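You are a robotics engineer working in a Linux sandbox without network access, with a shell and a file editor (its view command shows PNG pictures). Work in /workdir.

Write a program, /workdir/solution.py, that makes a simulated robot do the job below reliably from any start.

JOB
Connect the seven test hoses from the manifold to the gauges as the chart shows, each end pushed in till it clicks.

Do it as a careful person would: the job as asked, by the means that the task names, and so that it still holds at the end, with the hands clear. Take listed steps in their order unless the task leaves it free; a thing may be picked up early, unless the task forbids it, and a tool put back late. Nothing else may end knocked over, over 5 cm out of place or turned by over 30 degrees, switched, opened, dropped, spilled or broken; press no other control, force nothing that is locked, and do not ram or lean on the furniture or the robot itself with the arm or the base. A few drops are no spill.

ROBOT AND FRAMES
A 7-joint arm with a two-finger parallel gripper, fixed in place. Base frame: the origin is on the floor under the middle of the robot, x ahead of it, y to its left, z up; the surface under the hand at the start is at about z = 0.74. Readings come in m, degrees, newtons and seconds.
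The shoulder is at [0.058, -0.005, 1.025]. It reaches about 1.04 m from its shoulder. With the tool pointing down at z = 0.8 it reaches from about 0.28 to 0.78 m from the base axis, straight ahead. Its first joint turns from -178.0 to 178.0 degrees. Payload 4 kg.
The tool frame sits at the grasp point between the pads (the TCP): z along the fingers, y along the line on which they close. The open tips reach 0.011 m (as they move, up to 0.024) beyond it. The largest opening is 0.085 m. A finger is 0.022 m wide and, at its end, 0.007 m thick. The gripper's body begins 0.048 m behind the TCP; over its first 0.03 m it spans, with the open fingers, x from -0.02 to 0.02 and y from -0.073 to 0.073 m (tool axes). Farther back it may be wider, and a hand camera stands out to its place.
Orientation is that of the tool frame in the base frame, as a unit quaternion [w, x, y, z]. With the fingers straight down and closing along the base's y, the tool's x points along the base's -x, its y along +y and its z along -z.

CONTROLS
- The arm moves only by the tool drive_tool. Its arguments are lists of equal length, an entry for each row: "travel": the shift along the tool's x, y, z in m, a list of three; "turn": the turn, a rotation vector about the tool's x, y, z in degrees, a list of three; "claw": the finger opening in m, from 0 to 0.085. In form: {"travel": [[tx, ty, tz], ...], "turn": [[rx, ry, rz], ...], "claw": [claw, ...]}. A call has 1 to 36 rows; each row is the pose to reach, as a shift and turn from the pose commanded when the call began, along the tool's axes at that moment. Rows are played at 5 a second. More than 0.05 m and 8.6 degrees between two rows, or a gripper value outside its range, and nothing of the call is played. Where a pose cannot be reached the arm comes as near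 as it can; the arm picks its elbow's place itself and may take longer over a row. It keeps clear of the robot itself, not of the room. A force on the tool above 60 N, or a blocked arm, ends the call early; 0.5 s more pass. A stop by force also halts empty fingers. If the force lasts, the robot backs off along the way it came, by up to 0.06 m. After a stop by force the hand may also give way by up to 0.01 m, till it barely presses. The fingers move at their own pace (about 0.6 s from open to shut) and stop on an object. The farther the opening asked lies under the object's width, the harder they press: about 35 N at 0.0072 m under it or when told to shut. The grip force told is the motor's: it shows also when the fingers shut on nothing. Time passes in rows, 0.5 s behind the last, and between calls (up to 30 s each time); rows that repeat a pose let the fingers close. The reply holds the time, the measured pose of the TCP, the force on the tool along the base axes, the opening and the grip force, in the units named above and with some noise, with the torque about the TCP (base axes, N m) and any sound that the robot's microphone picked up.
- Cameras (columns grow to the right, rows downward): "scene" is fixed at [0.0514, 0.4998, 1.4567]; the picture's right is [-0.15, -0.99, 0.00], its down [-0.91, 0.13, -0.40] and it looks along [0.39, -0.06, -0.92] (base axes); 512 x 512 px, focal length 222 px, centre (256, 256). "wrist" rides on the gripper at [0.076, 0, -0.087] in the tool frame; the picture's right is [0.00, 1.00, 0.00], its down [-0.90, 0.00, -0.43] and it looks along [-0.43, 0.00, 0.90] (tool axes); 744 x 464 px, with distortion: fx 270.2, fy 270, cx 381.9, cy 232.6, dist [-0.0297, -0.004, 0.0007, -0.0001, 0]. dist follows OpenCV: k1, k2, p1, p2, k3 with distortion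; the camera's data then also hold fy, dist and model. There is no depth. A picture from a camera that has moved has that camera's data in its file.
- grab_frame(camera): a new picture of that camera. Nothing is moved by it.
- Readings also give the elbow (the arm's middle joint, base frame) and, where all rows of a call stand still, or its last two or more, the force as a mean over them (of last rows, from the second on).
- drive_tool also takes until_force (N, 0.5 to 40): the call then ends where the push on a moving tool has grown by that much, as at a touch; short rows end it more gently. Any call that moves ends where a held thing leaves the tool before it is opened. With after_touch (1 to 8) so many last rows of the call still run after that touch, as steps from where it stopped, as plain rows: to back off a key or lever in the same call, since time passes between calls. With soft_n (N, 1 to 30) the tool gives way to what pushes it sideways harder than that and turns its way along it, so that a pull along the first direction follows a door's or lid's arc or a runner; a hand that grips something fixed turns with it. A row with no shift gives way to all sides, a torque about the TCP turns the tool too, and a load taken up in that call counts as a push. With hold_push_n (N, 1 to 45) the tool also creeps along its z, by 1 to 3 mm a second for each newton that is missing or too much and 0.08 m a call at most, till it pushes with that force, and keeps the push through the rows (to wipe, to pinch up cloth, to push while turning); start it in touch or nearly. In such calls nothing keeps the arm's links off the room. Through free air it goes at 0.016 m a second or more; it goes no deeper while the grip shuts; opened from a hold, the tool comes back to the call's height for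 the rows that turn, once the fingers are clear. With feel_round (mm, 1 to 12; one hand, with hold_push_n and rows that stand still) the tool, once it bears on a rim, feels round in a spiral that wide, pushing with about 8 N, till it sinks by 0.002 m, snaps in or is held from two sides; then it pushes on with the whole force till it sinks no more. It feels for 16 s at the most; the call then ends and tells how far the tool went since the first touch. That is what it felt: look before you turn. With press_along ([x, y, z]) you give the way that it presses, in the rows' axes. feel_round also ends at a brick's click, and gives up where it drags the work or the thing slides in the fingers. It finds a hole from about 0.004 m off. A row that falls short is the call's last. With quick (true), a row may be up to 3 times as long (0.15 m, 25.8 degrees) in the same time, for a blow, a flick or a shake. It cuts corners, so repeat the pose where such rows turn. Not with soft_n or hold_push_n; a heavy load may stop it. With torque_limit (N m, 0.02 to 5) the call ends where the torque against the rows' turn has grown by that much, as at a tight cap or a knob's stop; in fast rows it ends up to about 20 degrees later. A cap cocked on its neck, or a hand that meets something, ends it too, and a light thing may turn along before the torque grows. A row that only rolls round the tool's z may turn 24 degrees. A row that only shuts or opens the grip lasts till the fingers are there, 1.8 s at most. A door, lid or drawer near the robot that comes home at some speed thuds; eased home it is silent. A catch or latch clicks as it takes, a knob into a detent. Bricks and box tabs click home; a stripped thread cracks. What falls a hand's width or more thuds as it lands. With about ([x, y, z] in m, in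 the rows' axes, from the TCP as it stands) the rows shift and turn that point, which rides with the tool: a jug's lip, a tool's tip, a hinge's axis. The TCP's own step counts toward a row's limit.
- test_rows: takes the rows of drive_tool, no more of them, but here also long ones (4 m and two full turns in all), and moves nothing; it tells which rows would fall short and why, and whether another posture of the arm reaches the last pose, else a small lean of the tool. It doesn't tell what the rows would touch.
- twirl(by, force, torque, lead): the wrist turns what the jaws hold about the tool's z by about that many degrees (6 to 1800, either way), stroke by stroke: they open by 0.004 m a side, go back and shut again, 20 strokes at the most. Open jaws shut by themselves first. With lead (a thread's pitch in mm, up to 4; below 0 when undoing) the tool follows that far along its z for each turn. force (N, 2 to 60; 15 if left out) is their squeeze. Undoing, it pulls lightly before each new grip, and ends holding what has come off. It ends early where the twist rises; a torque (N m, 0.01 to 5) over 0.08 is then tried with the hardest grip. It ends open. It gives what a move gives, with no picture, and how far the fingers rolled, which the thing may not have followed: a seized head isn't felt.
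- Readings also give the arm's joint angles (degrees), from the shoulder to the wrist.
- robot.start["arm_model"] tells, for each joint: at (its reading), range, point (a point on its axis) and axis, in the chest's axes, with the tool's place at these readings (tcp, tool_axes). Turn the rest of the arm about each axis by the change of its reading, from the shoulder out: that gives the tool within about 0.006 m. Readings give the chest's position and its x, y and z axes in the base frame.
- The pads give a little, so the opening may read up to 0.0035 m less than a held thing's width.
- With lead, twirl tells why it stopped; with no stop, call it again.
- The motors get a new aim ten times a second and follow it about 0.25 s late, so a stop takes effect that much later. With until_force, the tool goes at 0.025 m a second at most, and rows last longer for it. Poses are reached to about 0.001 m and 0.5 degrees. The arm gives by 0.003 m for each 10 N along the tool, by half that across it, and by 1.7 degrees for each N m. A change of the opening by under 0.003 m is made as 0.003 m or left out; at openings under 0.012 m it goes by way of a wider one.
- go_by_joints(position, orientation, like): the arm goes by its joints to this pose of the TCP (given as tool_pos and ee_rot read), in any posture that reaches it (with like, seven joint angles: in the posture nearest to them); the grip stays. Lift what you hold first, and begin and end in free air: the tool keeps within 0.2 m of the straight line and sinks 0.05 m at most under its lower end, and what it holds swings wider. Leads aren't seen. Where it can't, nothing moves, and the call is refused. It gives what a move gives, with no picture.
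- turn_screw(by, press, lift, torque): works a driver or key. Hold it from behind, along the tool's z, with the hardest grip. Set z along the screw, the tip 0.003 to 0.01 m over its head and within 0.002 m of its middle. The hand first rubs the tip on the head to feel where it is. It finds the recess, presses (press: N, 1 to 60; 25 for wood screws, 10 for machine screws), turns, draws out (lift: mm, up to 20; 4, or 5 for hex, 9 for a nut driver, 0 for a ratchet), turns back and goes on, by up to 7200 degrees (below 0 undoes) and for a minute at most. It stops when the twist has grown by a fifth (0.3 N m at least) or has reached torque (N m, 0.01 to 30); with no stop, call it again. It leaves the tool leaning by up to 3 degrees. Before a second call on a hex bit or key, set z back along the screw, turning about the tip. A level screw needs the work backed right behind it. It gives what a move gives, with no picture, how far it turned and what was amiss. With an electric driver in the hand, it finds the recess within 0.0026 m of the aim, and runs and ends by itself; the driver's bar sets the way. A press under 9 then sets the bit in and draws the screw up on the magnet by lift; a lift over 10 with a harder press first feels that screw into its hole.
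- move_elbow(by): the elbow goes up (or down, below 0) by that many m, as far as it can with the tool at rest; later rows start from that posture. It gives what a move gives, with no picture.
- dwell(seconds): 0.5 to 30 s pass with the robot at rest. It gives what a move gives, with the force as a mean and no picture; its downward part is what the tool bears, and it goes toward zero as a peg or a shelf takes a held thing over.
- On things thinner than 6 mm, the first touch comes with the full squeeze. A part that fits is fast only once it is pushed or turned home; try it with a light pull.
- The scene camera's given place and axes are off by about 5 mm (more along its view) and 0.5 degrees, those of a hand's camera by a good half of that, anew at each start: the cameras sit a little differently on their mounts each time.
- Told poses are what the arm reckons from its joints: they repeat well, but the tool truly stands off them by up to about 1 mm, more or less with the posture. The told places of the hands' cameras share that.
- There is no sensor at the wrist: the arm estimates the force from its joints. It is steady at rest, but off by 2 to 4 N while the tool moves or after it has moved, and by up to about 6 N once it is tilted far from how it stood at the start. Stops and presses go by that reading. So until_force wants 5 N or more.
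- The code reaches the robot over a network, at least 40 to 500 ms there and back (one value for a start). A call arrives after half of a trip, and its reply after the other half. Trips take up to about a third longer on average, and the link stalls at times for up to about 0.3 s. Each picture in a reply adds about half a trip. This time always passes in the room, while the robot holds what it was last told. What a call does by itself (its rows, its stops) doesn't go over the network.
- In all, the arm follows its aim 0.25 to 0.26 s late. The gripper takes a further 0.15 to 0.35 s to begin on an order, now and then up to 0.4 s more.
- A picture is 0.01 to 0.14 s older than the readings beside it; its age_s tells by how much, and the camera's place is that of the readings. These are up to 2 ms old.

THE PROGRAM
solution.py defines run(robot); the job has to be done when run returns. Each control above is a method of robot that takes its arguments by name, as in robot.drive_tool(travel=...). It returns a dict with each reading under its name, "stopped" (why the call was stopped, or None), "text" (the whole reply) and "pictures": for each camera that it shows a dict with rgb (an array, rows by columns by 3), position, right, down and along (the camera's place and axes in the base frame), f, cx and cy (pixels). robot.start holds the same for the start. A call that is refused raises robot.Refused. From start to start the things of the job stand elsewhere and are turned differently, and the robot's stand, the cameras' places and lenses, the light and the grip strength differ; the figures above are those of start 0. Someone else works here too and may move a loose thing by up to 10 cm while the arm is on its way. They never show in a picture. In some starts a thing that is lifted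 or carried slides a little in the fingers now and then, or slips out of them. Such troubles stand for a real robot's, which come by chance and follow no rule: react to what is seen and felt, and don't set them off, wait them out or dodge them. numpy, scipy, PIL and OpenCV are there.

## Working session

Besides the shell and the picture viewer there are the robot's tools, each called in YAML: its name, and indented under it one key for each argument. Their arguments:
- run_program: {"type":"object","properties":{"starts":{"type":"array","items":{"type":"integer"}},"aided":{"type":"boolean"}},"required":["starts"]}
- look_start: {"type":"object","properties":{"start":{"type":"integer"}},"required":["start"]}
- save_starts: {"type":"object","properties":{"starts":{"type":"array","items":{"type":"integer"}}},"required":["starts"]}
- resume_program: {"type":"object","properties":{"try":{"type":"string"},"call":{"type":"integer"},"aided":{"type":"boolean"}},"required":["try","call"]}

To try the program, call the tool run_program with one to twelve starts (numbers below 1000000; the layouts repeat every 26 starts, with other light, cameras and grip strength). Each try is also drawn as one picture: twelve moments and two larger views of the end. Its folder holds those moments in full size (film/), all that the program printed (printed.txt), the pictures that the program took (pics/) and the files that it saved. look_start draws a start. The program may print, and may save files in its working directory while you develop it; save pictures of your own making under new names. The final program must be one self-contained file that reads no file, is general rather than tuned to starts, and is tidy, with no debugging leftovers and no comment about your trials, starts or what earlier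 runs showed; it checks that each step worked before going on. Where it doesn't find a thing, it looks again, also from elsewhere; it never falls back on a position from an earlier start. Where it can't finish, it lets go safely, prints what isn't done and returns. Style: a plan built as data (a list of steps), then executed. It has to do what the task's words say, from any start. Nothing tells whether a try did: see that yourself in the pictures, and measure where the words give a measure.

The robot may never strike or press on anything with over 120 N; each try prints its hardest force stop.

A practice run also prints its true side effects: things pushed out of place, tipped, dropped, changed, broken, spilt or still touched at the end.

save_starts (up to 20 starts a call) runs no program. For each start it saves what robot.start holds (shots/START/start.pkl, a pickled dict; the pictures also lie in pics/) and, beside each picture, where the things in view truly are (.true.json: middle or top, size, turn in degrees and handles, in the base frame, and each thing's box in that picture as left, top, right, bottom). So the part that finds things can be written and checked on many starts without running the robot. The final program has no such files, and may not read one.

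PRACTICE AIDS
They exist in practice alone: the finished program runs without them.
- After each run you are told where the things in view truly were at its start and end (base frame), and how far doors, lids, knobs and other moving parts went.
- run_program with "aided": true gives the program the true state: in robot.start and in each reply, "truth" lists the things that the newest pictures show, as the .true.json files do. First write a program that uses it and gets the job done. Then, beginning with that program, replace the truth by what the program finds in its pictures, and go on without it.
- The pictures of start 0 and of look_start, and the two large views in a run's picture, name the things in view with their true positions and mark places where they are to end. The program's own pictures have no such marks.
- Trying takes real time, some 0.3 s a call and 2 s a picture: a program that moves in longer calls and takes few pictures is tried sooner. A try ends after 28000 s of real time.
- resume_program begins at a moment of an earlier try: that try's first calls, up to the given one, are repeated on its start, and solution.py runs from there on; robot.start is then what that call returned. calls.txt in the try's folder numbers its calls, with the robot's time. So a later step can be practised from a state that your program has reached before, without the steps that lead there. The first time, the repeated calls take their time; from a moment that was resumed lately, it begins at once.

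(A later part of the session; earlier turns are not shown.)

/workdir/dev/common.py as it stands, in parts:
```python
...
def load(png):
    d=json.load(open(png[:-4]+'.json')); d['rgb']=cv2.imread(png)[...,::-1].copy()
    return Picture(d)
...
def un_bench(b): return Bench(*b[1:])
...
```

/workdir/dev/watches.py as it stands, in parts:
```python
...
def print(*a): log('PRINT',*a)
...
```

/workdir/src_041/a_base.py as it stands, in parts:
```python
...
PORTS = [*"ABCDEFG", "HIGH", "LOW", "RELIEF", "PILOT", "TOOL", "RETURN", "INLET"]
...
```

View /workdir/v/m.png

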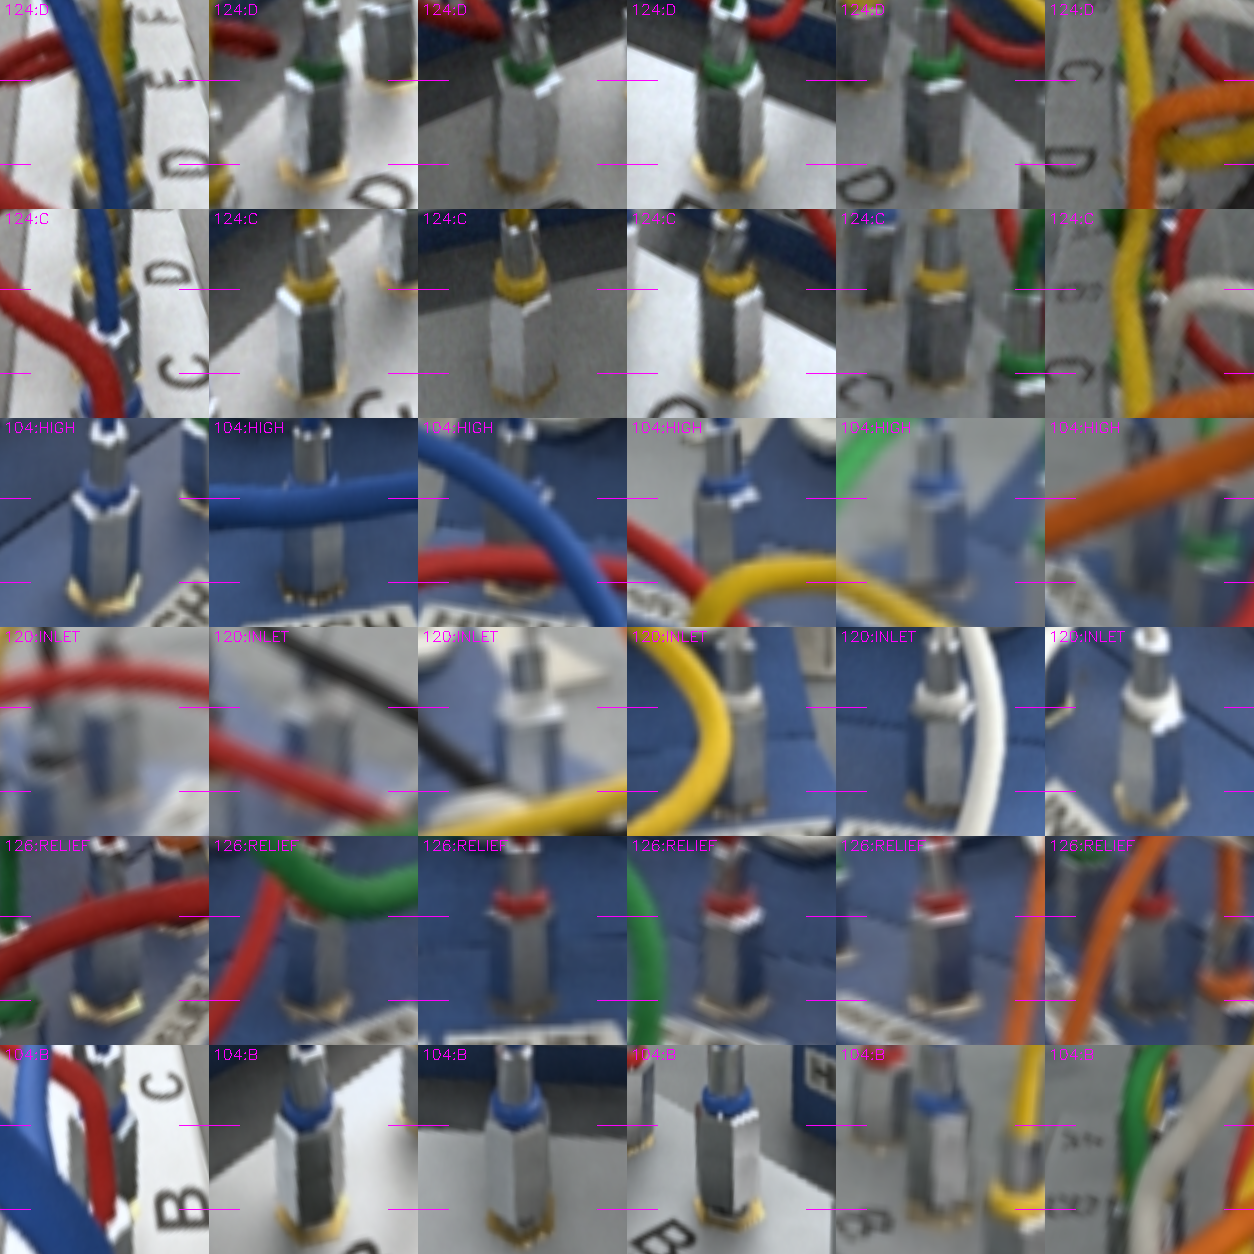

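```bash
cd /workdir; export OMP_NUM_THREADS=1 OPENBLAS_NUM_THREADS=1; cat > dev/x_rise.py <<'E'
exec(open('/workdir/dev/common.py').read())
rows=[];hist={}
for d in sorted(glob.glob('/workdir/runs/03[467]_start*')):
    L=pickle.load(open(d+'/log.pkl','rb')); st=[e for e in L if e['kind']=='state' and e['state']['bench']]
    if not st: continue
    b=un_bench(st[-1]['state']['bench']); Z={k:[] for k in range(14)}; j=0
    for e in L:
        if e['kind']=='move':
            while j+1<len(st) and st[j+1]['call']<=e['call']: j+=1
            for name,c,tilt in e['truth']:
                if 'plug' in name:
                    k=np.linalg.norm((b.ports-c)[:,:2],axis=1).argmin()
                    if np.linalg.norm((b.ports[k]-c)[:2])<0.004 and k in st[j]['state']['seated'] and c[2]<0.81: Z[k].append((e['call'],c[2],tilt))
    for e in L:
        if e['kind']=='plug_rises':
            for (col,pl),r,s in zip(e['args'][1],*e['result']):
                k=np.linalg.norm((b.ports-pl[0])[:,:2],axis=1).argmin(); z=[x for x in Z[k] if e['call']-20<x[0]<=e['call']+3]
                if z: rows.append((r*1000,(z[-1][1]-0.795)*1000,z[-1][2] or 0,s,k))
    for k,z in Z.items():
        if z and max(x[1] for x in z)>0.7968:
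            seq=[];[seq.append((c,round((h-0.795)*1000,1),t)) for c,h,t in z if not seq or abs(seq[-1][1]-(h-0.795)*1000)>0.6]
            print(os.path.basename(d),PORTS[k],' '.join('%d:%g/%s'%s for s in seq[:8]))
rows=np.array(rows); print(len(rows))
for lo,hi in ((-2,.25),(.25,.75),(.75,1.25),(1.25,1.75),(1.75,2.5),(2.5,9)):
    r=rows[(rows[:,1]>=lo)&(rows[:,1]<hi)]
    if len(r): print('true',lo,hi,len(r),'est',np.percentile(r[:,0],[0,5,50,95,100]).round(1),'tilt',np.percentile(r[:,2],[50,100]))
E
python3 dev/x_rise.py | cut -c1-170
```

```text
034_start1 A 645:0/2 866:1/6 870:2/2
034_start1 RELIEF 689:0/0 870:1/8 873:2/4
034_start1 INLET 141:0/1 244:3/8
034_start10 TOOL 362:0/1 406:2/3 452:1/7 453:2/5 502:0/2
034_start16 D 708:1/3 824:2/4 825:6/5 951:7/4 953:6/5 954:5/3 955:4/1 960:3/5
034_start16 F 538:0/1 1407:3/1
034_start16 TOOL 344:0/1 1029:1/9 1053:2/6
034_start16 INLET 131:0/0 1044:1/5 1053:2/6 1386:3/9
034_start3 C 356:0/1 377:1/8 395:2/4 528:0/2 821:1/4
034_start3 INLET 150:0/0 259:1/3 518:2/2
036_start35 INLET 72:0/1 96:1/3 262:2/2
036_start38 HIGH 1533:2/1 1534:3/5
036_start41 F 500:0/1 561:3/2 586:4/3 1005:1/2 1006:0/2
036_start41 HIGH 975:3/4 976:5/3 1051:4/4 1055:3/4 1061:2/1 1071:3/7 1075:2/4 1076:4/4
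036_start43 A 671:0/1 688:1/6 692:2/6
036_start44 E 734:0/1 859:1/6 870:2/3
036_start46 LOW 514:0/2 548:1/8 549:2/3 553:3/3 569:4/3
037_start54 INLET 69:0/0 85:1/7 89:2/3 245:3/8 379:0/1 1452:1/6
037_start64 C 174:0/0 190:1/8 191:2/4
037_start66 TOOL 342:0/0 766:1/3 772:2/5
037_start68 G 177:0/3 197:2/2 490:1/3
037_start73 C 452:0/0 484:3/1 648:0/0
037_start74 A 368:0/1 412:1/5 420:2/3 421:1/6 422:2/2 428:3/6 435:4/6 492:0/1
037_start74 E 533:0/0 943:1/10 944:2/2
037_start74 RELIEF 409:0/2 412:1/5 422:2/3 434:3/9 438:4/2
317
true -2 0.25 287 est [-1.8 -1.   0.   0.5  1.5] tilt [1. 3.]
true 0.75 1.25 19 est [-0.5 -0.3  0.5  1.3  1.8] tilt [2. 3.]
true 1.75 2.5 7 est [0.2 0.3 0.8 1.4 1.5] tilt [2. 3.]
true 2.5 9 4 est [3.5 3.5 3.9 4.2 4.2] tilt [2.5 6. ]
```

```bash
cd /workdir && cmp solution.py final_042.py && echo same && python3 -m py_compile solution.py && echo compiles && wc -l solution.py && grep -nE "open\(|pickle|np\.load|imread|imwrite|truth|\.save" solution.py; sed -n 1,60p solution.py; ls; ls -d */ | head -30
```

```text
same
compiles
2180 solution.py
"""Connect the seven test hoses from the manifold to the gauges as the chart shows.

The bench frame has its origin on the table under the manifold's middle port,
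x along the ports from A to G, y toward the gauges and z up.
"""
from collections import namedtuple
from contextlib import suppress
from functools import partial
from itertools import product

import cv2
import numpy as np
from scipy import ndimage, optimize, spatial
from scipy.spatial.transform import Rotation

TABLE = 0.74
PORT_HEIGHT = 0.042
PORT_PITCH = 0.045
GAUGE_ROW = 0.13
TABLE_EDGE = -0.165
HOSE_LENGTH = 0.336
SWING_ROWS = 5  # a hanging hose swings to and fro once in so many rows
MAST = np.array([-0.053, 0.177, 1.52])
HUES = {"red": 3, "orange": 28, "yellow": 71, "green": 142, "blue": 245}

# The chart: for each hose, its manifold port and its gauge.
CHART = {"red": ("A", "RELIEF"), "blue": ("B", "HIGH"), "yellow": ("C", "TOOL"), "green": ("D", "LOW"),
         "white": ("E", "INLET"), "orange": ("F", "PILOT"), "black": ("G", "RETURN")}
PORTS = [*"ABCDEFG", "HIGH", "LOW", "RELIEF", "PILOT", "TOOL", "RETURN", "INLET"]
ENDS = {colour: [PORTS.index(name) for name in names] for colour, names in CHART.items()}

UP = np.array([0.0, 0.0, 1.0])
Pose = namedtuple("Pose", "p R")
Plug = namedtuple("Plug", "centre way score")
Hose = namedtuple("Hose", "points seen plugs")


class Setback(Exception):
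    """A step did not work out and may be tried again."""


class Shortfall(Setback):
    """The arm could not follow its rows."""


# ---------------------------------------------------------------- geometry

def unit(v):
    v = np.asarray(v, float)
    return v / np.maximum(np.linalg.norm(v, axis=-1, keepdims=True), 1e-12)


def dot(a, b):
    return (a * b).sum(-1)


def heading(angle):
    """Level unit vectors for angles in radians."""
    return np.stack([np.cos(angle), np.sin(angle), np.zeros_like(angle)], -1)

__pycache__
cal14.pkl
cal3.pkl
coarse.pkl
dev
e1.py
e2.py
e3.py
e4.py
e5.py
end42.pkl
final_042.py
lg.sh
lib0.py
mk.sh
nut.pkl
nut2.pkl
ortho.py
pics
rough.pkl
runs
shots
solution.py
src
src_027
src_031
src_032
src_034
src_036
src_037
src_041
start0
t_fix.py
v
__pycache__/
dev/
pics/
runs/
shots/
src/
src_027/
src_031/
src_032/
src_034/
src_036/
src_037/
src_041/
start0/
v/
```

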